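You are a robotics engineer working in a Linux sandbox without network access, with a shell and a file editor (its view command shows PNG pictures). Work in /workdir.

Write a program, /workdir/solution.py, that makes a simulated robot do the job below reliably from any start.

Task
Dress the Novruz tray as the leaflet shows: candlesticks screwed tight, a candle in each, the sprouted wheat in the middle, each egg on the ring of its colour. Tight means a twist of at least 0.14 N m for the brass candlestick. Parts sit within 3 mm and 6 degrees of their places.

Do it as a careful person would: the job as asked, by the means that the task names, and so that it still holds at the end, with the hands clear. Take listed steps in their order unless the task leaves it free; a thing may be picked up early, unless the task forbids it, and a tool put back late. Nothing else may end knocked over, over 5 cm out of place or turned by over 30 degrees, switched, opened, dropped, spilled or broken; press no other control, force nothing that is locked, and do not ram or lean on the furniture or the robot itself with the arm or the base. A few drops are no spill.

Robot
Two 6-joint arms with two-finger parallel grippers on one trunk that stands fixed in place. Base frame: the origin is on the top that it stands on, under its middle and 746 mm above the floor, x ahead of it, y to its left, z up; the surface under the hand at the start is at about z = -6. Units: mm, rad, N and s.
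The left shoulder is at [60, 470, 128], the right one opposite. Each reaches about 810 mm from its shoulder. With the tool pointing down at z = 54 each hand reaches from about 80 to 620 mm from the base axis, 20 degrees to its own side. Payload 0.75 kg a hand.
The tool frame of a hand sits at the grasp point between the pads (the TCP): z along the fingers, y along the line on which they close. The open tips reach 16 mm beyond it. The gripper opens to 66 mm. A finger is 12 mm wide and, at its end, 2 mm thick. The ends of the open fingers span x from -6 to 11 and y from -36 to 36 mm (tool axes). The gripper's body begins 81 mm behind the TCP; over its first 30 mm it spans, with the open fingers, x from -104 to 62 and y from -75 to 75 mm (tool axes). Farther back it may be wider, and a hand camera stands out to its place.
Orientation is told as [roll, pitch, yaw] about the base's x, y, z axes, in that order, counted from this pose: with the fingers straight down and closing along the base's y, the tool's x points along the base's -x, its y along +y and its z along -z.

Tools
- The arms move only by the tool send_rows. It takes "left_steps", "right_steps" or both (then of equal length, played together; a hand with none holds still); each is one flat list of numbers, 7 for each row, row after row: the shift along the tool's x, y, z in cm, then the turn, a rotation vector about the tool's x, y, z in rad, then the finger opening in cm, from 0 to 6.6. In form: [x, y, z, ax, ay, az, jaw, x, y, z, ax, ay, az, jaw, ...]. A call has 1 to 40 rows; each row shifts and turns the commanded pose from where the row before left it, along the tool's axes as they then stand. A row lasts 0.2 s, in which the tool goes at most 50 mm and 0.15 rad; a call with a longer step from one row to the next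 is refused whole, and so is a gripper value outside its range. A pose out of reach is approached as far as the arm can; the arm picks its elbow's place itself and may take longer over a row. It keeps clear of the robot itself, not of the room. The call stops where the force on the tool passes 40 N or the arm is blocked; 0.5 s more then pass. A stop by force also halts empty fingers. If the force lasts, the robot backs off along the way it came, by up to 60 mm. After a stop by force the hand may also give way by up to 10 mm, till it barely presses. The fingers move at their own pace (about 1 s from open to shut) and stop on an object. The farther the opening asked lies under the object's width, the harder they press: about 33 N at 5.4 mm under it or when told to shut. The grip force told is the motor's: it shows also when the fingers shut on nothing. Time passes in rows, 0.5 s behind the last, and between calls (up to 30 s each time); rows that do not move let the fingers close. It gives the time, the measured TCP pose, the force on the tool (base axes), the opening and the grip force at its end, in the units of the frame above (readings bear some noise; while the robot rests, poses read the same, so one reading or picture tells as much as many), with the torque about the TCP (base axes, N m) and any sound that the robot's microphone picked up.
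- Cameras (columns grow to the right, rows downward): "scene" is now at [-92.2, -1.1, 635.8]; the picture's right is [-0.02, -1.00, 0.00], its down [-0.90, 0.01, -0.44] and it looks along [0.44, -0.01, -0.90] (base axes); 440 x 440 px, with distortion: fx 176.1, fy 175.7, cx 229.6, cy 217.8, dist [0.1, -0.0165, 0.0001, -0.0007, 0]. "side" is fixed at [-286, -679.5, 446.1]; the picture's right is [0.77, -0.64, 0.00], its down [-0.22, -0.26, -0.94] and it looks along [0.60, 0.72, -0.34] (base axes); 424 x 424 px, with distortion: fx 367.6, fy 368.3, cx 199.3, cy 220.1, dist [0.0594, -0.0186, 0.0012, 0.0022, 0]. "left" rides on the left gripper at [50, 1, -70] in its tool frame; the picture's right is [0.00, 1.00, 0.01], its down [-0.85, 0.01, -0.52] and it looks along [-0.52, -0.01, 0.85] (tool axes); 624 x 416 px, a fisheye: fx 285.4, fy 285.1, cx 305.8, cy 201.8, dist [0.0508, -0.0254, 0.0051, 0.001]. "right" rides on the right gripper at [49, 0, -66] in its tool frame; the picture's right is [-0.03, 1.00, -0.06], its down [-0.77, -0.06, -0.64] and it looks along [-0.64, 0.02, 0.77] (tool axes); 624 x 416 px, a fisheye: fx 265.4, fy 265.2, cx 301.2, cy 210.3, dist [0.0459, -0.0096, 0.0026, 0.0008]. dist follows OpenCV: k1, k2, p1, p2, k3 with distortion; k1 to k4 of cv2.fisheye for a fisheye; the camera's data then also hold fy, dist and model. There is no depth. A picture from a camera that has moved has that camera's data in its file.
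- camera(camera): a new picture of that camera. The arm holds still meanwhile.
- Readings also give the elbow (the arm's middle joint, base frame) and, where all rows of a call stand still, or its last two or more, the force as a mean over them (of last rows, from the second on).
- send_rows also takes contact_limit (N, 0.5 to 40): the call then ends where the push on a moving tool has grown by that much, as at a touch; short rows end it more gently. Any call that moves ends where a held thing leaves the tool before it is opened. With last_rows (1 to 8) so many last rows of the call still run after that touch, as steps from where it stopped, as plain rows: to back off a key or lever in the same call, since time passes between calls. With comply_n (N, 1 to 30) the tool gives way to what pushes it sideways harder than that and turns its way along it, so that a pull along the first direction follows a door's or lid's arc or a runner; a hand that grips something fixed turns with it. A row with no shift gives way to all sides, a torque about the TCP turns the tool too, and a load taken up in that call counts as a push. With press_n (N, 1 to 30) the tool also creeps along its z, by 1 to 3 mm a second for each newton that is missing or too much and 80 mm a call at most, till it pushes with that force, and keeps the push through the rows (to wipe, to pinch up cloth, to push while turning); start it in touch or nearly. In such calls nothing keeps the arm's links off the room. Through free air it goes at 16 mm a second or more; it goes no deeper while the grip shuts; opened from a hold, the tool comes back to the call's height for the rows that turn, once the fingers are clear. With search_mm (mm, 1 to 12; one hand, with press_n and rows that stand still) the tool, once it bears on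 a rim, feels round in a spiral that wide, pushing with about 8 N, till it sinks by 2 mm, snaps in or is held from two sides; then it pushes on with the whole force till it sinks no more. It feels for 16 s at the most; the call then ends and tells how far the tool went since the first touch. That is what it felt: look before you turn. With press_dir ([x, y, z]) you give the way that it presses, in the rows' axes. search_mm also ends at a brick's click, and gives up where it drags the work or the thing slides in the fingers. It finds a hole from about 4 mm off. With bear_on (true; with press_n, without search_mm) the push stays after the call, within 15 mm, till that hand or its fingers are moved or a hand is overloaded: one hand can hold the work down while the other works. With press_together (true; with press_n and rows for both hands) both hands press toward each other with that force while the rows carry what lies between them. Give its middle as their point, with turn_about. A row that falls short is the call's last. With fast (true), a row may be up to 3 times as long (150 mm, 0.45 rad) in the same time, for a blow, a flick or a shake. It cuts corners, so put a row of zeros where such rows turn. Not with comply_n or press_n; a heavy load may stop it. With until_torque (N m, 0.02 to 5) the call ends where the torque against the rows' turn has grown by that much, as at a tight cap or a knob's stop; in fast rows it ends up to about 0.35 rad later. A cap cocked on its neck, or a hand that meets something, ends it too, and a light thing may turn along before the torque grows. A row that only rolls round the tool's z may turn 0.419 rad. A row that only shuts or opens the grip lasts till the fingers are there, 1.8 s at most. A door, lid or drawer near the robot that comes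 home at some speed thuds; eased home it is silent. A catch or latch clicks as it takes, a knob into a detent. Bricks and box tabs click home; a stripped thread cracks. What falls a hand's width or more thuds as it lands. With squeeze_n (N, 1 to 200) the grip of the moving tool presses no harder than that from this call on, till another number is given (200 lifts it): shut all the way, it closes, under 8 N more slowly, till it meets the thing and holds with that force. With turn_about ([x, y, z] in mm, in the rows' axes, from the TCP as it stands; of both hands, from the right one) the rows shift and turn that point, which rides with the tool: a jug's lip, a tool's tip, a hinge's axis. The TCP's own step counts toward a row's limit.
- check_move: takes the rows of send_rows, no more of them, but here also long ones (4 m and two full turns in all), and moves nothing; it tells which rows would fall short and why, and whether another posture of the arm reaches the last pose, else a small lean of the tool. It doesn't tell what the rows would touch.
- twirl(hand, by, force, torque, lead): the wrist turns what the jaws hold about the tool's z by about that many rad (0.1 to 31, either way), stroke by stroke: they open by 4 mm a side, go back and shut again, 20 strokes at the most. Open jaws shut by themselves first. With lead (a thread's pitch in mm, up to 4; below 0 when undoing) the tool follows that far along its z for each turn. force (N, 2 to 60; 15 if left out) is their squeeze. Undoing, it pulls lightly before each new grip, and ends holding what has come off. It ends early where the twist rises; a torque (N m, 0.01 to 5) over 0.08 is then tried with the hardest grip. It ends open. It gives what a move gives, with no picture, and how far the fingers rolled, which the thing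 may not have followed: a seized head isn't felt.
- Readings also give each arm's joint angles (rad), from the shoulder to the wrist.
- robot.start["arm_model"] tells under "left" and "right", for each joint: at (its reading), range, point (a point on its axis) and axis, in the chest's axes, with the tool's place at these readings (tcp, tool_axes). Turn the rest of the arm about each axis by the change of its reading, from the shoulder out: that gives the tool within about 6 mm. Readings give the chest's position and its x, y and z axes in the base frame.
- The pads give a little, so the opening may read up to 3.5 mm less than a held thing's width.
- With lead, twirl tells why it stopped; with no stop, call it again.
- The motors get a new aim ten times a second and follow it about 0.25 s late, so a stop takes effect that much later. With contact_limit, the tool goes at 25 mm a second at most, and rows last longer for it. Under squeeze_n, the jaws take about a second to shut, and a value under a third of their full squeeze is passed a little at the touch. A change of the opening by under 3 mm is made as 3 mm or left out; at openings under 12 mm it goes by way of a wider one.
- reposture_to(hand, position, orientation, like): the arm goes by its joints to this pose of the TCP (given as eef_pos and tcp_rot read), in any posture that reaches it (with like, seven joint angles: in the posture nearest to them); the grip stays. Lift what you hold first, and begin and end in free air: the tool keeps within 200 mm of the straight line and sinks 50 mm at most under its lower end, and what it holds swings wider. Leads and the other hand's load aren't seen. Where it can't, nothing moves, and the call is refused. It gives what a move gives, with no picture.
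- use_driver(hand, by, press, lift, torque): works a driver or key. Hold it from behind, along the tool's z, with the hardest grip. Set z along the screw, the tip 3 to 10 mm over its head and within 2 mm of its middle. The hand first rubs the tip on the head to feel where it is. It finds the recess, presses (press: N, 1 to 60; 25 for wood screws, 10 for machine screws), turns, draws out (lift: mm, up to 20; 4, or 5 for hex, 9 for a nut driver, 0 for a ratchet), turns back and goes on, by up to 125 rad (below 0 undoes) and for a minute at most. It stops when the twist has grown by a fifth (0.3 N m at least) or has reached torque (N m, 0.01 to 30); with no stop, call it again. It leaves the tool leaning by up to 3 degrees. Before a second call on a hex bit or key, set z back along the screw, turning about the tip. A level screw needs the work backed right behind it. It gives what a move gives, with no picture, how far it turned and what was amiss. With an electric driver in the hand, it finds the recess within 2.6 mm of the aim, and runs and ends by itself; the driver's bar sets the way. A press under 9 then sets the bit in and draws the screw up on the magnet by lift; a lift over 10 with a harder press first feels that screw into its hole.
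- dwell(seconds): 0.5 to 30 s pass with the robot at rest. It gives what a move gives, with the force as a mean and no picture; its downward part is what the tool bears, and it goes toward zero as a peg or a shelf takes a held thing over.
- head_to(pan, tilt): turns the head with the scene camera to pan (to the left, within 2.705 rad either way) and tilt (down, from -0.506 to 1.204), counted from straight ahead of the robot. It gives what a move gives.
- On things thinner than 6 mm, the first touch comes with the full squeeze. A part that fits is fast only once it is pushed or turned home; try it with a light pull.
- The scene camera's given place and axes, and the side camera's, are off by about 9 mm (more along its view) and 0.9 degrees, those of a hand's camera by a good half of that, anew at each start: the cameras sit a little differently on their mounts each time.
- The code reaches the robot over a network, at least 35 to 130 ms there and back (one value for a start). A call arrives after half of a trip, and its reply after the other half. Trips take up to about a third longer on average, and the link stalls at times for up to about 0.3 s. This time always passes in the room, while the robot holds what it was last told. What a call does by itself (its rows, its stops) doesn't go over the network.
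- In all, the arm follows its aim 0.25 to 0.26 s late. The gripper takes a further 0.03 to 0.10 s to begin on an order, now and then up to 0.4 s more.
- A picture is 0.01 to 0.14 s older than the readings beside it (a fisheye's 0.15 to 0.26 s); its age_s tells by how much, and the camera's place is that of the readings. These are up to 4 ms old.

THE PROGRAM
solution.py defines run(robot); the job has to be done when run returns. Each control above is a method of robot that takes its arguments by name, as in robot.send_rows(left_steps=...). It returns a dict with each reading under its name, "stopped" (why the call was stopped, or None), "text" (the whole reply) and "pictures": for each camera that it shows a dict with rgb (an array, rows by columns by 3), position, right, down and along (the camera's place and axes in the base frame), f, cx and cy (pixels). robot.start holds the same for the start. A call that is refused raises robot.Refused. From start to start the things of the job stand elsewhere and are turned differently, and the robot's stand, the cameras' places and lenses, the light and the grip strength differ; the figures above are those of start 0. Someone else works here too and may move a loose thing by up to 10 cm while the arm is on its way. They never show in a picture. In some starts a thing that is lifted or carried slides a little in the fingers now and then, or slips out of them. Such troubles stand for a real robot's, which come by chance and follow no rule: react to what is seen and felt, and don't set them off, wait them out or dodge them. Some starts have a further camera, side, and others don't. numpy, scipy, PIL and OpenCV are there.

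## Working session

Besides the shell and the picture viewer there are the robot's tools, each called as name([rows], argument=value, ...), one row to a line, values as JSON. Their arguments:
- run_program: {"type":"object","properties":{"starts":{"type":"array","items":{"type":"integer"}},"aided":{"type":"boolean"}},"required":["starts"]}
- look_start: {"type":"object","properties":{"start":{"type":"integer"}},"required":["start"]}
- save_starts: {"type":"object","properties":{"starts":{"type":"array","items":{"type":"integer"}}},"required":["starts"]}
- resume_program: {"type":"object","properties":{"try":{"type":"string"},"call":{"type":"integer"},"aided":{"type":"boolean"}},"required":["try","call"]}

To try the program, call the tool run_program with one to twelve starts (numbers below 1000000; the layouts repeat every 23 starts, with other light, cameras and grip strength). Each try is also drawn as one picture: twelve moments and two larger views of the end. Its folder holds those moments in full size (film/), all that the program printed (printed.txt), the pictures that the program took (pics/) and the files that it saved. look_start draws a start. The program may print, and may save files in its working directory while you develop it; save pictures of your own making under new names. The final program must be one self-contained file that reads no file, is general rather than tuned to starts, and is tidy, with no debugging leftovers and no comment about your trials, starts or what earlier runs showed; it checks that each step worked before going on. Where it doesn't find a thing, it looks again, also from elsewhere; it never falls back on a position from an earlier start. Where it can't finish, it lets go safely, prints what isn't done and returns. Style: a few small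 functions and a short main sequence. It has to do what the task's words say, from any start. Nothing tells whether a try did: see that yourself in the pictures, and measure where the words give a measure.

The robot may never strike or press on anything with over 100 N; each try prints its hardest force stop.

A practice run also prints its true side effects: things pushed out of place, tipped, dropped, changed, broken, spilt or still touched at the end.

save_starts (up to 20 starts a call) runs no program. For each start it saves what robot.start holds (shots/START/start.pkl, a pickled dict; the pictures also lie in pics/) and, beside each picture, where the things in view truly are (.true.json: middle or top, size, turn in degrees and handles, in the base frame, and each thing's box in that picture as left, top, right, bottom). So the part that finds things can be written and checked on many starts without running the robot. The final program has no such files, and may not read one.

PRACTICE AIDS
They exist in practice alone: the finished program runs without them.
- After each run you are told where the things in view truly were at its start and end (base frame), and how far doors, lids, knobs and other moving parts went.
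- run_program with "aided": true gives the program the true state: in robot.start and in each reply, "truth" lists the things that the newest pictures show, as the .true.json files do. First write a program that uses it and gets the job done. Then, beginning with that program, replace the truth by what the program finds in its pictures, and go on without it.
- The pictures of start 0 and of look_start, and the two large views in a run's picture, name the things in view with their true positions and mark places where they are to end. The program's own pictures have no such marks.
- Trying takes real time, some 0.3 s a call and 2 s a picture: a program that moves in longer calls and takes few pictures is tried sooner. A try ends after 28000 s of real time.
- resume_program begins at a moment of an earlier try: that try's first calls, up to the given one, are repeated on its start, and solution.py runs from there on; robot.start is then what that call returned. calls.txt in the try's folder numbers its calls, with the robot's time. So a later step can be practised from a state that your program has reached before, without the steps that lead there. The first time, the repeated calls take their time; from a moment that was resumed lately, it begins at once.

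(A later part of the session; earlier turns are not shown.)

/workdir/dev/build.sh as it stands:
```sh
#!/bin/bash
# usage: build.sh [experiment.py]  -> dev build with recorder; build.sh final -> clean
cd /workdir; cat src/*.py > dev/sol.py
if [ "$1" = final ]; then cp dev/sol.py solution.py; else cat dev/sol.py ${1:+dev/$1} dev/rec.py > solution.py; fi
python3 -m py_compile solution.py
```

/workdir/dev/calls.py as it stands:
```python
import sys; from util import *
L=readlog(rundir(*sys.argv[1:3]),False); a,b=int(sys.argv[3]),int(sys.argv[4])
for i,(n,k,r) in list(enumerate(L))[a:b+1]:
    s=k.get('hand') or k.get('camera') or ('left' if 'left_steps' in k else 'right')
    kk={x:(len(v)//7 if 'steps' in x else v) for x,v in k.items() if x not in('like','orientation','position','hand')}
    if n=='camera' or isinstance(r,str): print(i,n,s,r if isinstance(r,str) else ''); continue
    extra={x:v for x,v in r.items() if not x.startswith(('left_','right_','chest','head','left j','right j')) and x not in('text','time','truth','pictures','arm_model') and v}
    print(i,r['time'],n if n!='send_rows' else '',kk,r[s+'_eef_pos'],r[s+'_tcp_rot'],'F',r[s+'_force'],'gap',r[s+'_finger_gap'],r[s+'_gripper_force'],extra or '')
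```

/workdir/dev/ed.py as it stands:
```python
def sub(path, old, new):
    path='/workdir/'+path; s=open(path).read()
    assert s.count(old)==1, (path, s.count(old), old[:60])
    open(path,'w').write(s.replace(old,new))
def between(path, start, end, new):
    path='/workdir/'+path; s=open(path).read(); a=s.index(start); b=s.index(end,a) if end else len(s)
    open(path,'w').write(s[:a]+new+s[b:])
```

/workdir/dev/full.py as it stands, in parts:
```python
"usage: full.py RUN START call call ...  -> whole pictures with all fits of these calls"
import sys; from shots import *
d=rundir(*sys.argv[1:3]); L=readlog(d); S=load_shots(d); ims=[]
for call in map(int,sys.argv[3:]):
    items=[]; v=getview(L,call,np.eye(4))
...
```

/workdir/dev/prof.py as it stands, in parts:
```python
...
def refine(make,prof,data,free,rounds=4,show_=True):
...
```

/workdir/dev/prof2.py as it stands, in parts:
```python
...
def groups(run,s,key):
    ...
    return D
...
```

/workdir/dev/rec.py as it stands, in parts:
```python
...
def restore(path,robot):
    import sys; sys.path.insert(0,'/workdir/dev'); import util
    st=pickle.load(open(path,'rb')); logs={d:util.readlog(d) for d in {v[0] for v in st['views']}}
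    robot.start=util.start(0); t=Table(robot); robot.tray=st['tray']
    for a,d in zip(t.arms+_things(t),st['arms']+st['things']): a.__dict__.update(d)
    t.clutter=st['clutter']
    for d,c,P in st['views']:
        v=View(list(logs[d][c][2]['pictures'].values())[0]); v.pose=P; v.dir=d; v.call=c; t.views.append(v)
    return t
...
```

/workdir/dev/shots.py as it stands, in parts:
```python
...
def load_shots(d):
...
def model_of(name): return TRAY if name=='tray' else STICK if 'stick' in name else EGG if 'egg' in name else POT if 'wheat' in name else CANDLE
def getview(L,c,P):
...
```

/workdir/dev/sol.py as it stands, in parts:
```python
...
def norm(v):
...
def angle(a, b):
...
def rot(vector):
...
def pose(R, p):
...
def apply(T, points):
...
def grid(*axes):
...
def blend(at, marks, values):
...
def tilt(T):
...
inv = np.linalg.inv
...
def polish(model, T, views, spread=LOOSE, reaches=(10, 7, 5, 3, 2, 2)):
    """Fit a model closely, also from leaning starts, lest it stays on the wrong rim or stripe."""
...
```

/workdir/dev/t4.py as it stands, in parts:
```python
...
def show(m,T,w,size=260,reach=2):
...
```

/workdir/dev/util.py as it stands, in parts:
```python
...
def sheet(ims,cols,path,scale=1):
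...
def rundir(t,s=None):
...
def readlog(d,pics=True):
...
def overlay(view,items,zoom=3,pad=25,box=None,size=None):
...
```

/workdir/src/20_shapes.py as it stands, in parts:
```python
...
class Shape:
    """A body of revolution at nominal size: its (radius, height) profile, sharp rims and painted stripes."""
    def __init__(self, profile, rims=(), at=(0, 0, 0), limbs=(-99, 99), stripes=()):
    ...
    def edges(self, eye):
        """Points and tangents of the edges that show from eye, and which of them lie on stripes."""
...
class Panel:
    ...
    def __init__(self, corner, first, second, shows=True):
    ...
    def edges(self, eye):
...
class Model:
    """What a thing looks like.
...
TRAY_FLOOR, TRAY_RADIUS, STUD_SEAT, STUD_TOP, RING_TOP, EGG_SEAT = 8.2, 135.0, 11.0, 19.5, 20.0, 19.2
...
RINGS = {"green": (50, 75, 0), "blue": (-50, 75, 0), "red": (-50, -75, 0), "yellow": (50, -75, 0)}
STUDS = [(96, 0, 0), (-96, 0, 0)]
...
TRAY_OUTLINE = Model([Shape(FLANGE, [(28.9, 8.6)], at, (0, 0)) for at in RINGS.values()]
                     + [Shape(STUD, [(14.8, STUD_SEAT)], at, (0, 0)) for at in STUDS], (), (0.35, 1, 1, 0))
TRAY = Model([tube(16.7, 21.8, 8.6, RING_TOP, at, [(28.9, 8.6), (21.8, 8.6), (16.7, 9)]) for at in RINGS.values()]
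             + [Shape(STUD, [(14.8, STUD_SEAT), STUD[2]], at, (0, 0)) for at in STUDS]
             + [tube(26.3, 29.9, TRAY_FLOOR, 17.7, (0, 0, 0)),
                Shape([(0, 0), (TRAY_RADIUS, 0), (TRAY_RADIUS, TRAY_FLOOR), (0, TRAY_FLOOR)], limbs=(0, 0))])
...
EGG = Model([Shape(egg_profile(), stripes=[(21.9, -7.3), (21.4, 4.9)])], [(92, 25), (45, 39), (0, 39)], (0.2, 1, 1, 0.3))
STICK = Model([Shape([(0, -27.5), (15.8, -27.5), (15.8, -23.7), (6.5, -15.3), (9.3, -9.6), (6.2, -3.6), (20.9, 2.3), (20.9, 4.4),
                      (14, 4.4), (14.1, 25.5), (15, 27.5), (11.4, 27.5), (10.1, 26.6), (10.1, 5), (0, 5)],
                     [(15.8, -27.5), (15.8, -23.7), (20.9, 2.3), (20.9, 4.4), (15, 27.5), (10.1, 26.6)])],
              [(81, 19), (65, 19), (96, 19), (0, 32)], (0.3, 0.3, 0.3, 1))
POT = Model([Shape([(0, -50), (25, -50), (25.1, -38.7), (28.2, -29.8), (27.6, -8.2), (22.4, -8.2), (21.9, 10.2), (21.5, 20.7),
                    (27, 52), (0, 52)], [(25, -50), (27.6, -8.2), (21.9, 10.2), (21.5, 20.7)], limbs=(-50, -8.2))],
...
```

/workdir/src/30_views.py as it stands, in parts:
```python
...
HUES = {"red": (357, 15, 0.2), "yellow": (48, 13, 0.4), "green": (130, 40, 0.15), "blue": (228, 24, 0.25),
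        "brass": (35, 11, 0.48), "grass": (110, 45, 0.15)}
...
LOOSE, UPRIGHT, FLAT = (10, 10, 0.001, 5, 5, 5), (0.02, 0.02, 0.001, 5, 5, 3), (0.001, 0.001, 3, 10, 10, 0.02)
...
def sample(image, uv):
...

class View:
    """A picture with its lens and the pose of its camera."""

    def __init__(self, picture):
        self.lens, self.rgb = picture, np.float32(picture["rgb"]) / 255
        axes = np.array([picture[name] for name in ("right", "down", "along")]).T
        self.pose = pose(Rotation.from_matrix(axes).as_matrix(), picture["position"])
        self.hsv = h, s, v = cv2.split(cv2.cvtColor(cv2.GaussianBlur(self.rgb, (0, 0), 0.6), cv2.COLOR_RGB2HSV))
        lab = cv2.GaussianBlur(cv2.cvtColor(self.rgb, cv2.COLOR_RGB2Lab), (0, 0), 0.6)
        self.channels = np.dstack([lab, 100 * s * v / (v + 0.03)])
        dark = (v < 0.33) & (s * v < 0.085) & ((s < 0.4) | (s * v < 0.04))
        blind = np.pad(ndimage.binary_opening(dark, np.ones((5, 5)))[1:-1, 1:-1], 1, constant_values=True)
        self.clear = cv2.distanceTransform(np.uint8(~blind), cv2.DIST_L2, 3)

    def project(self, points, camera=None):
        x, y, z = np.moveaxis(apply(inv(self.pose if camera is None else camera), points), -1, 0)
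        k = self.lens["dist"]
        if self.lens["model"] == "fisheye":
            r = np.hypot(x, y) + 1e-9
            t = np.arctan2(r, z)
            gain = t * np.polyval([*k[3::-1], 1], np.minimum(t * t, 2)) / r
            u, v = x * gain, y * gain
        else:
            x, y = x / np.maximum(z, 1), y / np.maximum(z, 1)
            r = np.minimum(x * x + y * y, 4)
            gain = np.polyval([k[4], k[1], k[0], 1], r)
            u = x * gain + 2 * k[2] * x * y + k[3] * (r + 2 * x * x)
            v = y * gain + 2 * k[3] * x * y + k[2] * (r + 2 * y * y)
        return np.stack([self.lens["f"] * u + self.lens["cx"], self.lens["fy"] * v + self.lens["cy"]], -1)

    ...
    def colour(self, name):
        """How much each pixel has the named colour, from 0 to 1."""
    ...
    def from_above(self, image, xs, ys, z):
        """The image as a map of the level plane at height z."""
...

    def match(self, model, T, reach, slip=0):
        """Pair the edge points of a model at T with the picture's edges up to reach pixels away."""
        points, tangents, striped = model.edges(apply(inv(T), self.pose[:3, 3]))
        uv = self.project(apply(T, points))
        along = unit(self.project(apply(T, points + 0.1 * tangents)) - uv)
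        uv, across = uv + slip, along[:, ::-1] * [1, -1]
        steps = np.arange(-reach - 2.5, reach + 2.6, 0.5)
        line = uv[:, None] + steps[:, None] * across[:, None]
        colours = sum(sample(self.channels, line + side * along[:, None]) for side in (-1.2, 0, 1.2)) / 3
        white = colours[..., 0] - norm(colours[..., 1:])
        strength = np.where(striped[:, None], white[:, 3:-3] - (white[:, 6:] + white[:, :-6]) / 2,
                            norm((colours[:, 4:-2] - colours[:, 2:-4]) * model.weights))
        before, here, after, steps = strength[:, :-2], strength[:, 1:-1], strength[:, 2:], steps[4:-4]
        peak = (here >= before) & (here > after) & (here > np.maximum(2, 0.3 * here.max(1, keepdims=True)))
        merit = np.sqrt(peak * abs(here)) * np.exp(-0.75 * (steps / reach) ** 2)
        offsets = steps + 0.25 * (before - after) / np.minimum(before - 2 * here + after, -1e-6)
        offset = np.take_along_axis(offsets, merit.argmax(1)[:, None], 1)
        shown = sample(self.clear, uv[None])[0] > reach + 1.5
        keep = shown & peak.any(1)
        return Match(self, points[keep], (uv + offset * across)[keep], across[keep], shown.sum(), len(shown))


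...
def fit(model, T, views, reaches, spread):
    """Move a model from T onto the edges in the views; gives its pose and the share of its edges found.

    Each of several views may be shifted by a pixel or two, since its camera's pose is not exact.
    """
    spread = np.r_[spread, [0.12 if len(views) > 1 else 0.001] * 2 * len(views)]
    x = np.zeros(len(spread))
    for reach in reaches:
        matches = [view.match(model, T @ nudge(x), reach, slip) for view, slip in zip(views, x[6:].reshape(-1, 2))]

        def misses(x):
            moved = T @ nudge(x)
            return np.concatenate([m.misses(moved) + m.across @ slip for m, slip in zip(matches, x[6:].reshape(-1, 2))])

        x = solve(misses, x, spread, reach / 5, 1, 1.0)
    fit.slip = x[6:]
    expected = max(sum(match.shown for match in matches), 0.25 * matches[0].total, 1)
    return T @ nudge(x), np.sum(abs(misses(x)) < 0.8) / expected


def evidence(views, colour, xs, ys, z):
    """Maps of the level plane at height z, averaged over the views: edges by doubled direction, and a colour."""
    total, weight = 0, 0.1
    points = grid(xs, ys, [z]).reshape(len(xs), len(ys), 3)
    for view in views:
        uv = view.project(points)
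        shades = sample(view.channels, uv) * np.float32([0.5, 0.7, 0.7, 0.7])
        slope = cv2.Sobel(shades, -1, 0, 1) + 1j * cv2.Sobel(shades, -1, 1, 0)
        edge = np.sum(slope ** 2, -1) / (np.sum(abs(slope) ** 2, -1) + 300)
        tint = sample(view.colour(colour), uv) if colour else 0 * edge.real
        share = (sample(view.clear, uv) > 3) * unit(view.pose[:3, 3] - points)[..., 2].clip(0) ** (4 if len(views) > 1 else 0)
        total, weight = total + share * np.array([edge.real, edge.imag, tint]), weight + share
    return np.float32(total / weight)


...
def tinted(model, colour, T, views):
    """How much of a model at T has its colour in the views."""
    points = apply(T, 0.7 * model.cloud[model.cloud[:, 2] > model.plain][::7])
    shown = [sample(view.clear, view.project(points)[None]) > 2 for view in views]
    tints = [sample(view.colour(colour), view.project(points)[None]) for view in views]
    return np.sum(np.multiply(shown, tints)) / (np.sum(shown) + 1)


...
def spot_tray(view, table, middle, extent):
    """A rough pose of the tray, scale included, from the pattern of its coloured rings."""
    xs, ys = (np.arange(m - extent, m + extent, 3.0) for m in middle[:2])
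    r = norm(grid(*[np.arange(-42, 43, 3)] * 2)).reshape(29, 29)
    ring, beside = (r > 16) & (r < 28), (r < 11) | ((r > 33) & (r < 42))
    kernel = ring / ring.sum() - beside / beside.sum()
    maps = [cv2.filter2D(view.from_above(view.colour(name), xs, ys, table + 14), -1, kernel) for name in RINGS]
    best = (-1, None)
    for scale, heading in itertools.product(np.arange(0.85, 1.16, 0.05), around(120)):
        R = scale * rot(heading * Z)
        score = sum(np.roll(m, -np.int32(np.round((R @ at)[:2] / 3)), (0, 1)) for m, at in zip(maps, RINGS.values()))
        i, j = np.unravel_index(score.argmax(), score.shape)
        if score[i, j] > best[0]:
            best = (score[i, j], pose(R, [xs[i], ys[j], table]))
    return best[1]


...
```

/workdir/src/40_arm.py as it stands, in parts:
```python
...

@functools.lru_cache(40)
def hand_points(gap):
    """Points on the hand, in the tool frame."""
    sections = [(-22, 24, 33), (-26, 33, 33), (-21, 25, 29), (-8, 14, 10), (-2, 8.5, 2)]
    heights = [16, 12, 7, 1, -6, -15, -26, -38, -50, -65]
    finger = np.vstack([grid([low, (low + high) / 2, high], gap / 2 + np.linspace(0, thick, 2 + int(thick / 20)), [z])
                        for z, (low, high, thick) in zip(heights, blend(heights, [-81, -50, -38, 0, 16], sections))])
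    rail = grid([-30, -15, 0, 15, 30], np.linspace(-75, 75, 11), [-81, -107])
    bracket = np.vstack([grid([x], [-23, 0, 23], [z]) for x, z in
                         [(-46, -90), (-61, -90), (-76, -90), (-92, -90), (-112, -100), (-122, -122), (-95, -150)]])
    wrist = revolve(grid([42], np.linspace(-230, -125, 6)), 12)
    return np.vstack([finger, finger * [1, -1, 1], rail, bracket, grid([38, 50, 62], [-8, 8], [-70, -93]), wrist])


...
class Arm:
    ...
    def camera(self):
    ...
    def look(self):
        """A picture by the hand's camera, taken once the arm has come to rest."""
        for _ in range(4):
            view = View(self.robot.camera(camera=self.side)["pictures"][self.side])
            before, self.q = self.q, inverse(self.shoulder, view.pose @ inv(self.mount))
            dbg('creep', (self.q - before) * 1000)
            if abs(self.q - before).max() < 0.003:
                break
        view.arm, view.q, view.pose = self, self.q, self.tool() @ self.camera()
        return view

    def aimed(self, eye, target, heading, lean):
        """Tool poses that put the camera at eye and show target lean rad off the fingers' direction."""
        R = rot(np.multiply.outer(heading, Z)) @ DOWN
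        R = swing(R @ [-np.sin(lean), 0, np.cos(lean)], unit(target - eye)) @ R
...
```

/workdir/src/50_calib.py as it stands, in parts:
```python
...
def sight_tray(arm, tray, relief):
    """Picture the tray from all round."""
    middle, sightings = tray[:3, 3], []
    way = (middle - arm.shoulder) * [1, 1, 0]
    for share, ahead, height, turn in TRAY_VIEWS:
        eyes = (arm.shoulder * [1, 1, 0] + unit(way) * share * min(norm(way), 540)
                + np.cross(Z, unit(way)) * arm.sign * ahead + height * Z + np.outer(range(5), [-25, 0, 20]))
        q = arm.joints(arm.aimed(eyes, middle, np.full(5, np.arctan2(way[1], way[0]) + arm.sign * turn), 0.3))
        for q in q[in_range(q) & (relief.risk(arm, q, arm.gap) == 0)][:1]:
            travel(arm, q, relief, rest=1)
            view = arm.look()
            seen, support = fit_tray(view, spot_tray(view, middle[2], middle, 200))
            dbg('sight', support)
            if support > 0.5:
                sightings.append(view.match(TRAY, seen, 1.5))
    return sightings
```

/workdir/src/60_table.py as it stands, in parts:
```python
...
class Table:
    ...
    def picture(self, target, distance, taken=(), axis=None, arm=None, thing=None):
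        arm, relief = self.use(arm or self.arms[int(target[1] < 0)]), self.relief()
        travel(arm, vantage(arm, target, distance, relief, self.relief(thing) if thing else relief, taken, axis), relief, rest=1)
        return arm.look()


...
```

View /workdir/v/a.png

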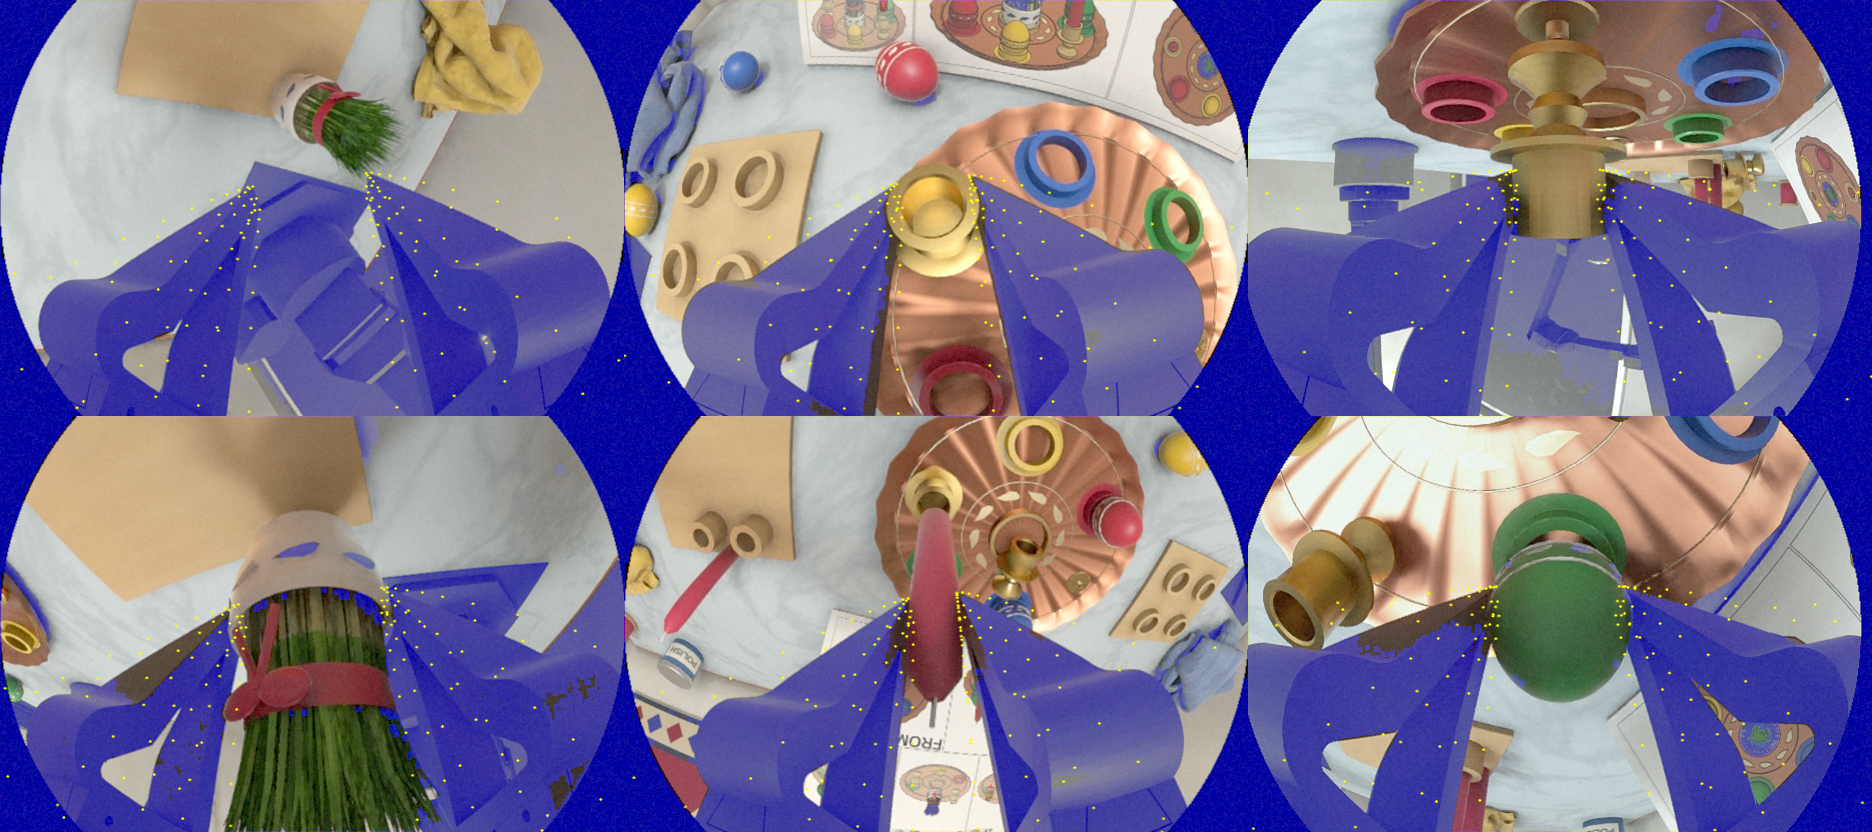

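```bash
cd /workdir && cat > /tmp/e.py <<'EOF'
import sys; sys.path.insert(0,'/workdir/dev')
from ed import *
between('src/30_views.py','    def __init__(self, picture):','    def project(','''    def __init__(self, picture):
        self.lens, self.rgb = picture, cv2.GaussianBlur(np.uint8(picture["rgb"]), (0, 0), 0.6)
        axes = np.array([picture[name] for name in ("right", "down", "along")]).T
        self.pose = pose(Rotation.from_matrix(axes).as_matrix(), picture["position"])
        lab = cv2.GaussianBlur(cv2.cvtColor(np.float32(picture["rgb"]) / 255, cv2.COLOR_RGB2Lab), (0, 0), 0.6)
        _, s, v = hsv(self.rgb)
        self.channels = np.dstack([lab, 100 * s * v / (v + 0.03)])
        row, column = np.indices(v.shape) - (np.reshape(v.shape, (2, 1, 1)) - 1) / 2
        self.clear = np.float32(np.minimum(row.max() - abs(row), column.max() - np.hypot(column, row * self.fisheye)) - 1)

    @property
    def fisheye(self):
        return self.lens["model"] == "fisheye"

''')
sub('src/30_views.py','        if self.lens["model"] == "fisheye":\n            r =','        if self.fisheye:\n            r =')
sub('src/30_views.py','class View:','''def hsv(rgb):
    return cv2.split(cv2.cvtColor(np.float32(rgb) / 255, cv2.COLOR_RGB2HSV))


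class View:''')
between('src/30_views.py','    @functools.lru_cache(40)\n    def colour','    def match(','''    def tint(self, colour, uv):
        """How much the picture has the named colour at these pixels, from 0 to 1."""
        hue, width, pale = HUES[colour]
        h, s, v = hsv(sample(self.rgb, uv))
        off = np.square(((h - hue + 540) % 360 - 180) / width)
        return np.exp(-np.minimum(off * off, 30)) * np.clip((s - pale) / 0.25, 0, 1) * np.clip((v * s - 0.04) / 0.04, 0, 1)

    def without(self, clouds):
        """The same view, blind where the clouds of points stand in it."""
        view, shown = copy.copy(self), np.uint8(self.clear > 0)
        for cloud in clouds:
            cv2.fillConvexPoly(shown, cv2.convexHull(np.int32(self.project(cloud))), 0)
        view.clear = cv2.distanceTransform(shown, cv2.DIST_L2, 3)
        return view

''')
sub('src/30_views.py','sample(view.colour(colour), uv) if','view.tint(colour, uv) if')
sub('src/30_views.py','sample(view.colour(colour), view.project(points)[None]) for','view.tint(colour, view.project(points)[None]) for')
sub('src/30_views.py','''    maps = [cv2.filter2D(view.from_above(view.colour(name), xs, ys, table + 14), -1, kernel) for name in RINGS]''','''    uv = view.project(grid(xs, ys, [table + 14])).reshape(len(xs), len(ys), 2)
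    maps = [cv2.filter2D(view.tint(colour, uv), -1, kernel) for colour in RINGS]''')
between('src/40_arm.py','@functools.lru_cache(40)\ndef hand_points','    rail =','''def finger_points(gap):
    """Points on either finger, in the tool frame."""
    sections = [(-22, 24, 33), (-26, 33, 33), (-21, 25, 29), (-8, 14, 10), (-2, 8.5, 2)]
    heights = [16, 12, 7, 1, -6, -15, -26, -38, -50, -65]
    finger = np.vstack([grid([low, (low + high) / 2, high], gap / 2 + np.linspace(0, thick, 2 + int(thick / 20)), [z])
                        for z, (low, high, thick) in zip(heights, blend(heights, [-81, -50, -38, 0, 16], sections))])
    return finger, finger * [1, -1, 1]


@functools.lru_cache(40)
def hand_points(gap):
    """Points on the whole hand, in the tool frame."""
''')
sub('src/40_arm.py','[finger, finger * [1, -1, 1], rail,','[*finger_points(gap), rail,')
sub('src/40_arm.py','''self.tool() @ self.camera()
        return view
''','''self.tool() @ self.camera()
        return view

    def past_fingers(self, view):
        return view.without(apply(self.tool(), finger) for finger in finger_points(self.gap))
''')
sub('src/50_calib.py','view = arm.look()','view = arm.past_fingers(arm.look())')
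sub('src/60_table.py','return arm.look()','return arm.past_fingers(arm.look())')
sub('src/20_shapes.py','(20.9, 4.4), (15, 27.5), (10.1, 26.6)])','(20.9, 4.4), (15, 27.5), (11.4, 27.5), (10.1, 26.6), (10.1, 5)])')
EOF
python3 /tmp/e.py; dev/build.sh; cd dev; cat > /tmp/a.py <<'EOF'
import sys; sys.path.insert(0,'/workdir/dev')
from shots import *
d=rundir(17,15); L=readlog(d); S=load_shots(d); ims=[]
for n,name,T,vs in S:
    if 'stick' in name and n in (83,89,317,360,208,306):
        c,P,tool=vs[0]; v=getview(L,c,P); v.lens['rgb']=np.uint8(255*(v.lens['rgb']/255)**.7)
        U,q=fit(STICK,T,[v],(6,4,3,2,2,2),LOOSE); print(n,q,apply(inv(tool),U[:3,3])-apply(inv(tool),T[:3,3]))
        ims+=[show(STICK,U,v,450),overlay(v,[],size=450,pad=8,box=v.project(apply(U,list(STICK.edges(apply(inv(U),P[:3,3])))[0])))]
sheet(ims,4,'a.png')
EOF
python3 /tmp/a.py
```

```text
83 0.5422885572139303 [ 0.71  0.07 -0.53]
89 0.5467980295566502 [-0.15 -0.09  0.16]
208 0.5909090909090909 [-0.01 -0.12  0.74]
306 0.5836734693877551 [-0.12 -0.02  0.37]
317 0.6525821596244131 [ 0.04  0.19 -0.07]
360 0.647887323943662 [0.07 0.08 0.1 ]
```

View /workdir/v/a.png

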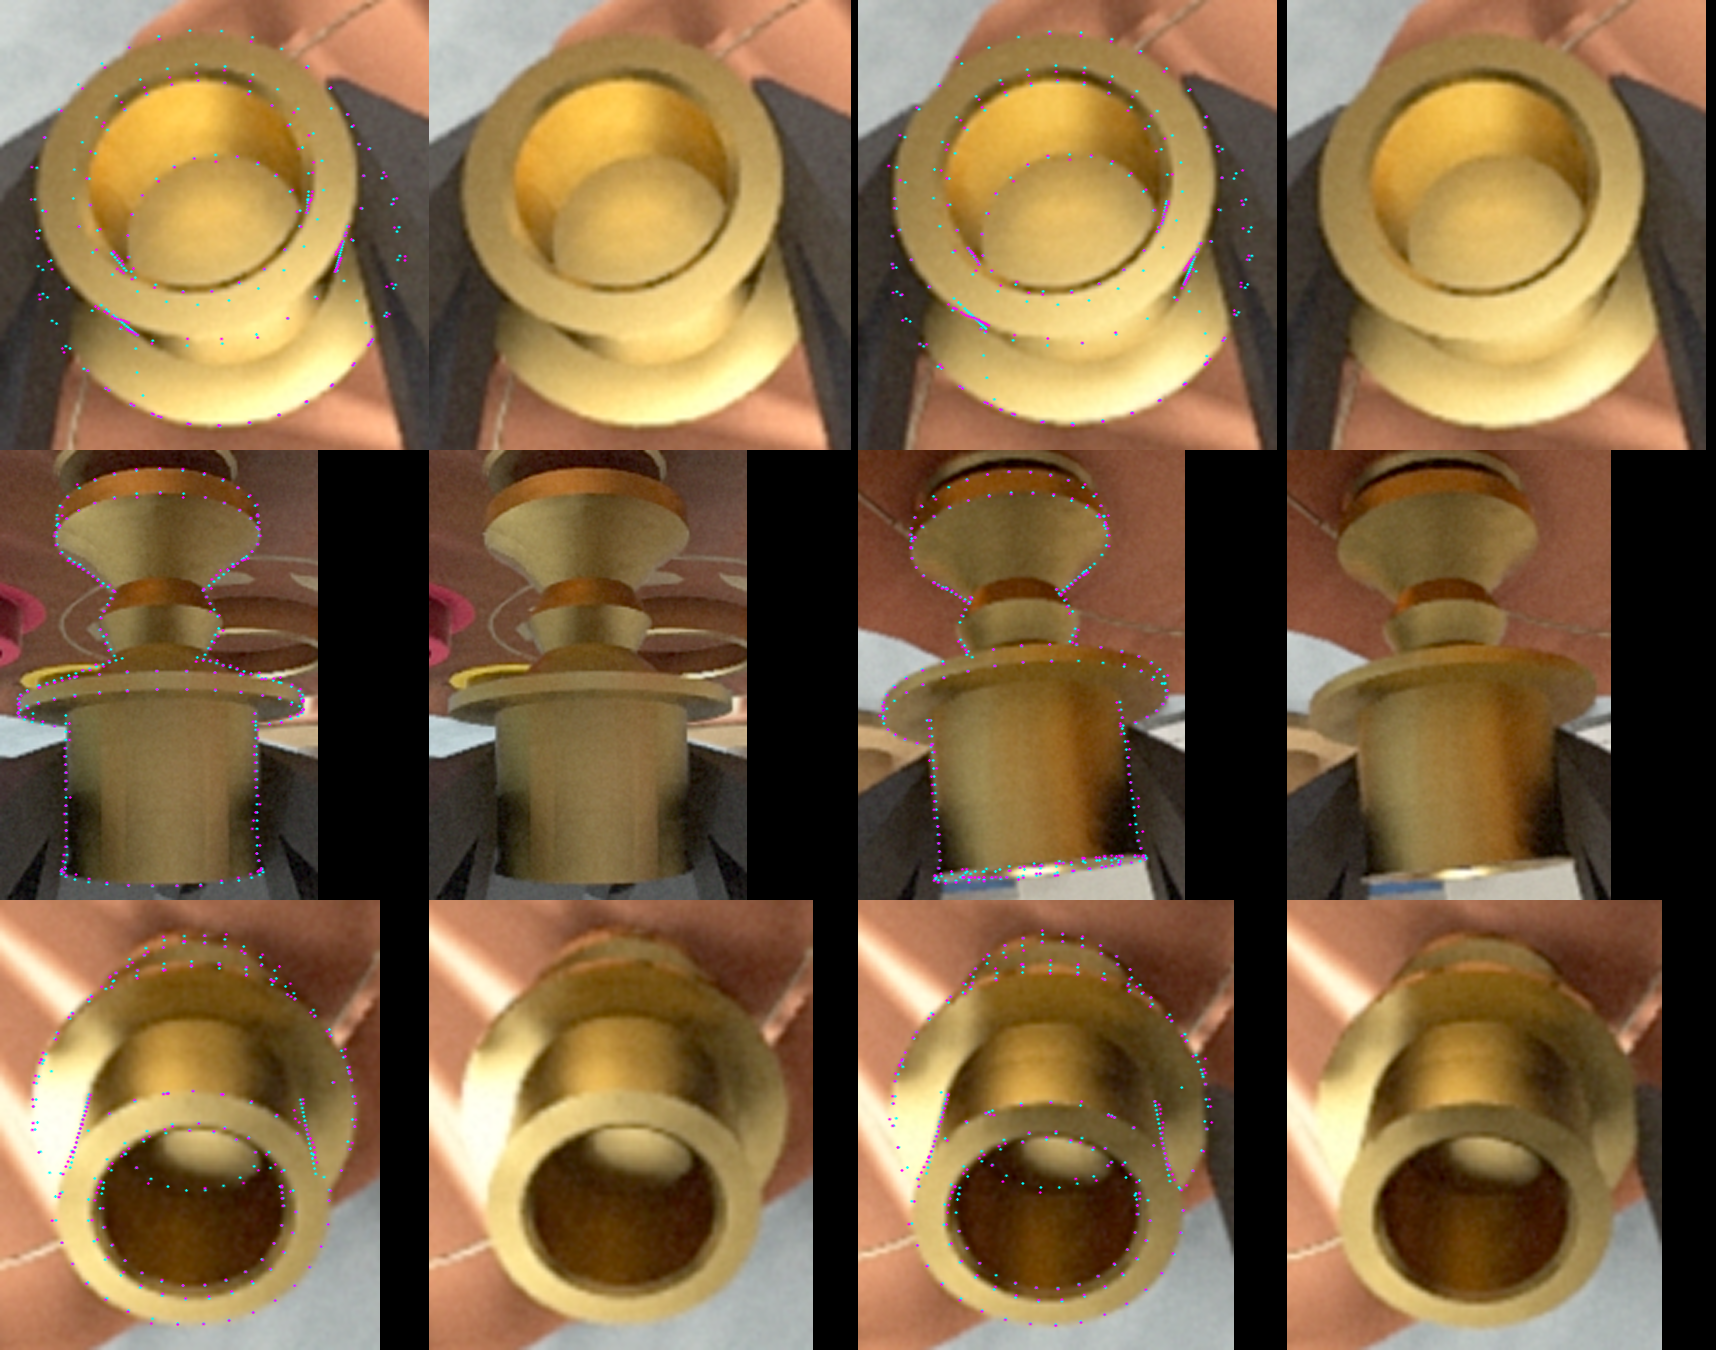

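```bash
cd /workdir/dev; cat > /tmp/a.py <<'EOF'
import sys; sys.path.insert(0,'/workdir/dev')
from prof2 import *
D=groups(17,15,lambda n:'stick' in n)+groups(12,0,lambda n:'stick' in n)+groups(12,15,lambda n:'stick' in n)
E=[]
for run,s,calls in ((17,15,(78,80,83,89,317,360,208,306,286,196)),(12,0,(89,92,117,120,166,266)),(12,15,(110,159,164,191))):
    d=rundir(run,s); L=readlog(d)
    for n,name,T,vs in load_shots(d):
        if 'stick' in name and n in calls:
            c,P,tool=vs[0]; tr=min((t for t in L[c][2]['truth'] if 'stick' in t['name']),key=lambda t:norm(t['centre']-T[:3,3]))
            E.append([T,[getview(L,c,P)],(s,n),tr])
del L
p=[(0, -27.5), (15.8, -27.5), (15.8, -23.7), (6.5, -15.3), (9.3, -9.6), (6.2, -3.6),(11,1.5), (20.9, 2.3), (20.9, 4.4),(14, 4.4), (14.1, 25.5), (15, 27.5), (11.2, 27.5), (10.1, 26.6), (10.1, 5), (0, 5)]
fr=np.ones((16,2)); fr[[0,15]]=0; fr[[1,2,7,8]]=0.3
def make(p):
    p=np.array(p); p[0,1]=p[1,1]; p[9,1]=p[8,1]; p[12,1]=p[11,1]; p[15,1]=p[14,1]; return Model([Shape(p,p[[1,2,7,8,11,12,13,14]])],(),(0.6,0.3,0.3,1))
for e in E: e[0],q=polish(make(p),e[0],e[1])
p=refine(make,p,D+E,fr,10)
for T,vs,n,t in E: print(n,'dz %.1f'%(T[2,3]-t['centre'][2]),'tilt %.1f %d'%(tilt(T),t['tilt']),'view %d'%np.degrees(angle(vs[0].pose[:3,3]-T[:3,3],T[:3,2])))
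EOF
python3 /tmp/a.py
```

```text
0.693 [0.65 0.8  0.79 0.79 0.69 0.73 0.73 0.69 0.66 0.75 0.65 0.71 0.63 0.6  0.58 0.55 0.75 0.63 0.74 0.62 0.75 0.76 0.76 0.69 0.6  0.7  0.65 0.85 0.68 0.71 0.69 0.6 ]
[(0.0, -27.5), (15.5, -27.6), (15.6, -23.6), (6.3, -15.3), (9.2, -9.6), (6.6, -4.7), (13.6, 1.7), (20.6, 2.3), (20.7, 4.4), (14.0, 3.7), (13.9, 25.2), (14.8, 27.3), (11.0, 28.9), (10.1, 26.3), (10.1, 6.3), (0.0, 5.0)]
(15, 78) dz 1.1 tilt 79.6 80 view 15
(15, 80) dz 1.5 tilt 0.8 2 view 14
(15, 83) dz 2.4 tilt 0.2 2 view 14
(15, 89) dz 1.7 tilt 0.5 0 view 14
(15, 196) dz 0.9 tilt 84.5 85 view 77
(15, 208) dz 1.6 tilt 2.0 2 view 79
(15, 286) dz 0.3 tilt 81.0 81 view 70
(15, 306) dz 0.5 tilt 0.3 0 view 70
(15, 317) dz 1.6 tilt 0.2 0 view 25
(15, 360) dz 2.1 tilt 0.5 0 view 28
(0, 89) dz 0.3 tilt 81.4 81 view 66
(0, 92) dz 1.4 tilt 0.3 0 view 66
(0, 117) dz 2.5 tilt 5.0 5 view 26
(0, 120) dz 2.1 tilt 0.9 1 view 25
(0, 166) dz 0.5 tilt 0.6 1 view 60
(0, 266) dz 2.2 tilt 0.7 1 view 7
(15, 110) dz 0.4 tilt 2.1 3 view 22
(15, 159) dz 0.8 tilt 3.5 3 view 16
(15, 164) dz 1.1 tilt 4.0 4 view 16
(15, 191) dz -0.1 tilt 1.1 1 view 31
```

```bash
cd /workdir && cat > /tmp/e.py <<'EOF'
import sys; sys.path.insert(0,'/workdir/dev')
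from ed import *
between('src/20_shapes.py','STICK = Model','POT = Model','''BRASS = np.array([(0, -27.5), (15.6, -27.5), (15.6, -23.6), (6.3, -15.3), (9.2, -9.6), (6.6, -4.7), (13.6, 1.7), (20.7, 2.3),
                  (20.7, 4.4), (14, 4.4), (14, 25.2), (14.9, 27.4), (11, 27.4), (10.1, 26.3), (10.1, 6.3), (0, 6.3)])
STICK = Model([Shape(BRASS, BRASS[[1, 2, 7, 8, 11, 12, 13, 14]])], [(81, 19), (65, 19), (96, 19), (0, 32)], (0.5, 0.3, 0.3, 1))
''')
sub('src/30_views.py','0.25 * matches[0].total, 1)','min(0.5 * matches[0].total, 100), 1)')
EOF
python3 /tmp/e.py; dev/build.sh; cd dev; cat > /tmp/a.py <<'EOF'
import sys; sys.path.insert(0,'/workdir/dev')
from shots import *
d=rundir(17,15); L=readlog(d); S=load_shots(d); s0=0.952
def truepose(c):
    for k in range(c,0,-1):
        for t in (L[k][2].get('truth',[]) if isinstance(L[k][2],dict) else []):
            if 'tray' in t['name']: return pose(s0*rot(Z*np.radians(t['yaw']-0.4)),[t['centre'][0]-1.3,t['centre'][1]-1.6,-1.8])
ims=[]
for a,b in zip(S,S[1:]):
    if b[1]=='tray' and a[0]==b[0] and len(a[3])==1 and 'wheat' not in a[1] and a[0]<900:
        c,P,tool=a[3][0]; v=getview(L,c,P); m=model_of(a[1]); U,q=fit(m,a[2],[v],(12,9,6,4,3,2),LOOSE)
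        side_=list(L[c][2]['pictures'])[0]; gap=next(L[k][2][side_+'_finger_gap'] for k in range(c,0,-1) if side_+'_finger_gap' in L[k][2])
        w=v.without([apply(tool,f) for f in finger_points(gap)]+[apply(U,m.cloud)])
        T0=truepose(c); places=[np.add(p,(STUD_SEAT+4)*Z) for p in STUDS] if m is STICK else [np.add(p,11.2*Z) for p in RINGS.values()]
        foot=apply(U,m.parts[0].foot*Z); pl=min(places,key=lambda p:norm(apply(T0,p)-foot)); o=[]
        if (foot-apply(T0,pl))[2]>16: continue
        for sp in [(0.001,0.001,.1,1,1,1),(.05,.05,.05,.3,.3,.3),(.2,.2,.2,1,1,1)]:
            T,su=fit(TRAY_OUTLINE,T0,[w],(10,8,6,4),sp); T,su=fit(TRAY,T,[w],(4,3,2,2),sp); o+=[(foot-apply(T,pl)).round(1),round(su,2)]
        tr=min(L[c][2]['truth'],key=lambda t:norm(t['centre']-U[:3,3]))
        print(c,a[1][:6],tr['centre'][2],(tr['centre'][:2]-apply(T0,pl)[:2]-[1.3,1.6]).round(0),*o)
EOF
python3 /tmp/a.py
```

```text
83 candle 51.0 [-1.  1.] [-2.4 -1.5 11.7] 0.87 [-2.5 -1.5 11.8] 0.86 [-2.3 -1.5 11.5] 0.88
89 candle 39.0 [-1. -0.] [-0.4 -0.6  2.1] 0.87 [-0.3 -0.6  2. ] 0.86 [-0.3 -0.6  2. ] 0.86
93 candle 43.0 [2. 1.] [ 2.3 -1.2  5.9] 0.9 [ 2.3 -1.2  5.7] 0.89 [ 2.3 -1.2  5.6] 0.89
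98 candle 39.0 [-1.  1.] [-0.5 -0.3  2. ] 0.87 [-0.5 -0.3  1.8] 0.88 [-0.5 -0.3  1.7] 0.88
107 candle 43.0 [ 1. -1.] [ 1.2 -2.8  5.9] 0.87 [ 1.2 -2.8  5.8] 0.85 [ 1.2 -2.8  5.7] 0.86
115 candle 39.0 [-1.  2.] [-0.1 -0.4  2.6] 0.89 [-0.1 -0.4  2.4] 0.88 [-0.1 -0.3  2.3] 0.88
124 candle 39.0 [-1.  1.] [-0.6 -0.4  2. ] 0.89 [-0.6 -0.5  1.8] 0.87 [-0.5 -0.4  1.7] 0.9
201 candle 51.0 [-0. -1.] [-0.8 -0.3 12.8] 0.78 [-0.2 -0.4 12.8] 0.84 [-0.4 -0.4 12.8] 0.84
208 candle 42.0 [ 1. -2.] [ 1.4 -0.7  3.5] 0.77 [ 2.  -1.   3.5] 0.83 [ 1.9 -0.9  3.6] 0.81
217 candle 43.0 [ 3. -2.] [ 3.  -1.6  4.1] 0.78 [ 3.7 -1.9  4.1] 0.82 [ 3.5 -1.8  4.1] 0.81
224 candle 41.0 [ 1. -1.] [ 0.6 -0.2  2.5] 0.75 [ 1.3 -0.5  2.6] 0.84 [ 1.1 -0.5  2.7] 0.84
229 candle 43.0 [ 1. -4.] [ 0.9 -2.3  3.7] 0.79 [ 1.6 -2.4  3.8] 0.82 [ 1.4 -2.4  3.9] 0.82
237 candle 42.0 [ 1. -0.] [1.2 0.4 2.9] 0.63 [ 1.8 -0.   3. ] 0.79 [1.5 0.1 3.1] 0.81
241 candle 42.0 [-0. -2.] [ 0.7 -0.5  2.9] 0.71 [ 1.3 -0.7  3. ] 0.8 [ 1.2 -0.6  3.1] 0.8
291 candle 49.0 [-2.  1.] [-2.5  1.1 11.2] 0.57 [-2.5  1.7 11.2] 0.55 [-2.3  0.9 11.6] 0.57
297 candle 42.0 [0. 1.] [-0.8  2.1  3. ] 0.49 [-0.9  2.2  3. ] 0.49 [-0.9  2.2  2.5] 0.52
306 candle 39.0 [0. 0.] [-1.4  0.9  0.4] 0.5 [-1.4  1.   0.3] 0.52 [-1.1  1.1 -0.1] 0.52
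592 green  41.0 [ 0. -1.] [-0.5 -1.2  9. ] 0.64 [-0.6 -1.2  8.7] 0.56 [-0.5 -1.2  9.1] 0.64
598 green  35.0 [-1.  1.] [-0.4  1.1 -0.2] 0.56 [-0.5  1.1 -0.1] 0.57 [-0.5  1.   0.1] 0.62
656 yellow 43.0 [1. 0.] [-1.4  0.1  7.4] 0.58 [-1.5  0.1  7.4] 0.6 [-1.3  0.2  7.4] 0.6
660 yellow 37.0 [0. 0.] [0.8 1.  2.5] 0.37 [1.7 1.5 2.4] 0.47 [1.4 1.4 2.2] 0.49
684 yellow 44.0 [ 0. -1.] [-2.1 -0.7  7.8] 0.55 [-1.9 -0.6  7.7] 0.56 [-1.8 -0.6  7.7] 0.55
690 yellow 40.0 [3. 2.] [1.4 2.6 5. ] 0.47 [2.1 2.8 4.7] 0.49 [1.3 2.4 4.8] 0.48
696 yellow 38.0 [2. 1.] [1.4 0.9 3.7] 0.4 [1.  0.9 3.5] 0.43 [1.1 1.3 3.1] 0.48
719 yellow 43.0 [ 1. -1.] [-4.4 -0.4  6.8] 0.55 [-4.4 -0.4  6.7] 0.56 [-4.2 -0.3  6.7] 0.6
723 yellow 37.0 [1. 0.] [1.  0.2 2.5] 0.41 [4.1 1.8 2.5] 0.42 [0.7 0.7 2.3] 0.44
750 blue e 41.0 [-1. -2.] [-1.3 -0.3  6.2] 0.55 [-1.3 -0.7  5.8] 0.55 [-1.4 -0.5  5.9] 0.58
754 blue e 38.0 [ 1. -2.] [ 1.2 -1.2  2.9] 0.55 [ 1.2 -1.7  2.6] 0.56 [ 1.2 -1.4  2.6] 0.58
758 blue e 37.0 [ 1. -1.] [ 1.5 -1.   2.3] 0.5 [ 1.5 -1.5  2. ] 0.55 [ 1.5 -1.2  2.1] 0.56
763 blue e 37.0 [-1. -1.] [-0.5 -2.1  2.1] 0.53 [-0.4 -2.5  1.8] 0.54 [-0.4 -2.3  1.9] 0.57
773 blue e 37.0 [ 1. -1.] [ 1.3 -1.3  2.5] 0.5 [ 1.3 -1.7  2.3] 0.57 [ 1.3 -1.4  2.4] 0.62
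780 blue e 36.0 [-0. -0.] [ 1.4 -4.5  2.5] 0.52 [ 1.5 -5.   2.2] 0.52 [ 1.4 -4.4  2.4] 0.56
789 blue e 36.0 [-1.  1.] [-0.5  2.5  4.5] 0.56 [-0.3  1.8  4.2] 0.58 [-0.4  2.4  4.4] 0.58
814 blue e 43.0 [-1. -2.] [-0.6 -1.1  8.1] 0.52 [-0.5 -1.6  7.7] 0.56 [-0.5 -1.5  7.7] 0.59
818 blue e 37.0 [-0. -0.] [ 0.5 -1.7  1.9] 0.52 [ 0.6 -2.2  1.7] 0.55 [ 0.6 -2.   1.7] 0.59
824 blue e 37.0 [-0. -0.] [ 0.9 -1.2  2. ] 0.58 [ 1.  -1.5  1.7] 0.59 [ 0.9 -1.3  1.8] 0.61
830 blue e 37.0 [-1.  1.] [-0.3  0.4  2.3] 0.43 [-0.3 -0.3  1.9] 0.53 [-0.4  0.   2. ] 0.56
835 blue e 36.0 [-0. -0.] [-0.  -2.   1.5] 0.5 [-0.  -2.4  1.2] 0.55 [-0.  -2.2  1.3] 0.56
844 blue e 37.0 [-0.  2.] [-0.4  0.3  2.8] 0.57 [-0.3 -0.1  2.5] 0.61 [-0.4  0.   2.6] 0.62
853 blue e 35.0 [-0. -0.] [ 0.1 -1.9  1.4] 0.59 [ 0.2 -2.3  1.2] 0.63 [ 0.1 -2.   1.3] 0.67
885 blue e 43.0 [-1. -0.] [-0.2  1.3  7.6] 0.42 [-0.2  1.3  8. ] 0.45 [-0.1  1.5  8.7] 0.55
889 blue e 36.0 [-0. -0.] [1.7 1.3 0.3] 0.38 [1.7 1.3 0.4] 0.36 [1.7 1.4 1. ] 0.39
```

```bash
cd /workdir; awk -F'[][ ]' '($2>=656 && $2<=660)||($2>=814 && $2<=824)||($2>=592 && $2<=598)' runs/017_start15/dbg.txt | cut -c1-140; cd dev; python3 calls.py 17 15 815 823 | cut -c1-170; python3 full.py 17 15 660 818 598 889; grep RESULT ../runs/017_start15/dbg.txt
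```

```text
[592 1065s] held [ 0.1  0.  -0.1] 0.59 0.78 tilt 0.55 <err -0.7 1.5 2.2 tilt 2>
[592 1065s] tray [-0.7  0.9 -2.3] 0.61
[592 1065s]   rel [-0.2 -1.   9.2]
[593 1066s] settle [-0.1  0.1 -2.6] [ -0.6  13.8 -18.6   1.5  13.6  -3.7]
[594 1068s] settle [ 0.2 -0.9  1.6] [-0.3 -2.9  0.7  0.1 -3.1 -3.8]
[595 1070s] settle [-0.2 -0.2  0.7] [ 0.  -1.7  1.1 -0.9 -0.6 -5.3]
[596 1071s] settle [ 0.2 -0.9  3.7] [ 1.3 -4.3 -3.7 -4.7  2.5  2.4]
[598 1071s] held [ 0.2 -0.2 -1.2] 1.0 0.86 tilt 1.34 <err 1.3 -0.6 1.5 tilt 3>
[598 1071s] tray [ 0.8 -1.4 -0.3] 0.51
[598 1071s]   rel [-0.2  0.4  0.4]
[656 1165s] held [ 0.9  0.1 -0.8] 0.6 0.61 tilt 1.03 <err -0.7 -0.8 0.9 tilt 0>
[656 1165s] tray [ 0.9 -0.3  0.3] 0.67
[656 1165s]   rel [-1.2  0.3  7.4]
[657 1166s] settle [-0.1  0.5 -0.2] [ -1.7  -0.6  -3.7   6.2  -5.6 -11.5]
[658 1167s] settle [-0.2  0.2  0.9] [  1.3  -0.9  -4.9  10.4   2.1 -10.5]
[659 1169s] settle [-0.9  0.8  2.4] [ 5.7 -0.9 -0.2 -4.2 11.3  7.1]
[660 1169s] held [-1.9 -0.3  1.4] 1.52 0.67 tilt 2.2 <err 0.8 0.8 1.4 tilt 1>
[660 1169s] tray [-5.8 -3.2  0.1] 0.31
[660 1169s] travel 6.34
[814 1399s] held [-0.7  0.1  0.7] 0.7 0.89 tilt 0.81 <err 0.8 1.5 2.8 tilt 1>
[814 1399s] tray [0.1 0.1 1. ] 0.68
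[814 1399s]   rel [-0.3 -1.7  8.5]
[815 1401s] settle [-0.1  0.   0.5] [-1.  -2.1  2.8 -5.4 -1.6  7.8]
[816 1402s] settle [-0.3  0.3 -0.3] [ 1.   0.6  0.8  0.1  2.5 -3.8]
[817 1404s] settle [0.1 0.  3.3] [ 1.8 -6.5  0.4  4.3  3.8 -6.3]
[818 1404s] held [-0.9  0.   0.8] 0.43 0.83 tilt 0.73 <err 0.2 -0.6 2.6 tilt 0>
[818 1404s] tray [-0.2 -0.5  1. ] 0.68
[818 1404s]   rel [ 0.4 -1.2  2.3]
[819 1405s] settle [-0.7  0.5 -3.8] [-0.9  6.7  2.3 -6.3 -1.2  8.3]
[820 1407s] settle [-0.  -0.6  0.7] [-0.9 -0.3  0.2 -5.7  0.5  0.8]
[821 1408s] settle [-0.1 -0.5  0.7] [-0.2 -0.1 -1.9  1.8  1.4 -4.7]
[822 1410s] settle [-0.5 -0.6  3.8] [-0.  -7.3 -1.5 10.   3.9 -0.5]
[824 1410s] held [-0.8  0.   0.5] 0.58 0.74 tilt 0.8 <err 0.5 -0.8 2.9 tilt 2>
[824 1410s] tray [-0.1  0.2  1. ] 0.7
[824 1410s]   rel [ 1.  -1.8  2.5]
815 1400.8  {'left_steps': 4} [332.3, 27.1, 41.7] [0.021, -1.068, -1.656] F [-1.1, -0.4, -6.0] gap 39.9 9.6 {'stops so far': '1, the hardest at 47 N'}
816 1402.5  {'left_steps': 5} [332.3, 27.4, 37.5] [0.0, -1.068, -1.637] F [-6.2, 4.5, 3.1] gap 39.9 9.8 {'stops so far': '1, the hardest at 47 N'}
817 1403.6  {'left_steps': 3} [332.6, 27.2, 37.1] [0.01, -1.072, -1.648] F [-5.9, 5.7, 7.2] gap 39.9 9.8 {'stops so far': '1, the hardest at 47 N'}
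818 camera left 
819 1405.4  {'left_steps': 5} [333.0, 28.1, 37.1] [0.004, -1.056, -1.642] F [-0.5, -1.1, -5.9] gap 39.9 9.9 {'stops so far': '1, the hardest at 47 N'}
820 1406.9  {'left_steps': 5} [333.6, 27.1, 38.0] [0.004, -1.063, -1.64] F [-3.9, 2.8, 3.9] gap 39.9 10.0 {'stops so far': '1, the hardest at 47 N'}
821 1408.1  {'left_steps': 3} [333.6, 27.2, 38.0] [0.003, -1.061, -1.642] F [-3.8, 2.6, 2.8] gap 39.9 9.9 {'stops so far': '1, the hardest at 47 N'}
822 1409.5  {'left_steps': 4} [332.9, 27.2, 37.1] [0.026, -1.063, -1.672] F [-3.0, 3.6, 7.8] gap 39.9 9.6 {'stops so far': '1, the hardest at 47 N'}
823 camera left 
[313 517s] RESULT candlestick [ 0.  -0.1 -0.2] 0.32 <err 0.1 -0.5 0.3 tilt 0>
[605 1081s] RESULT green egg [-0.6 -0.9 -0.1] 2.4 <err 0.3 0.5 1.7 tilt 3>
[869 1472s] RESULT blue egg [ 2.3 -0.7  1.1] 25.02 <err 0.9 0.8 2.3 tilt 24>
[968 1620s] RESULT red egg [ 3.5 -3.1 -0.7] 1.49 <err -2.5 -1.6 1.2 tilt 12>
```

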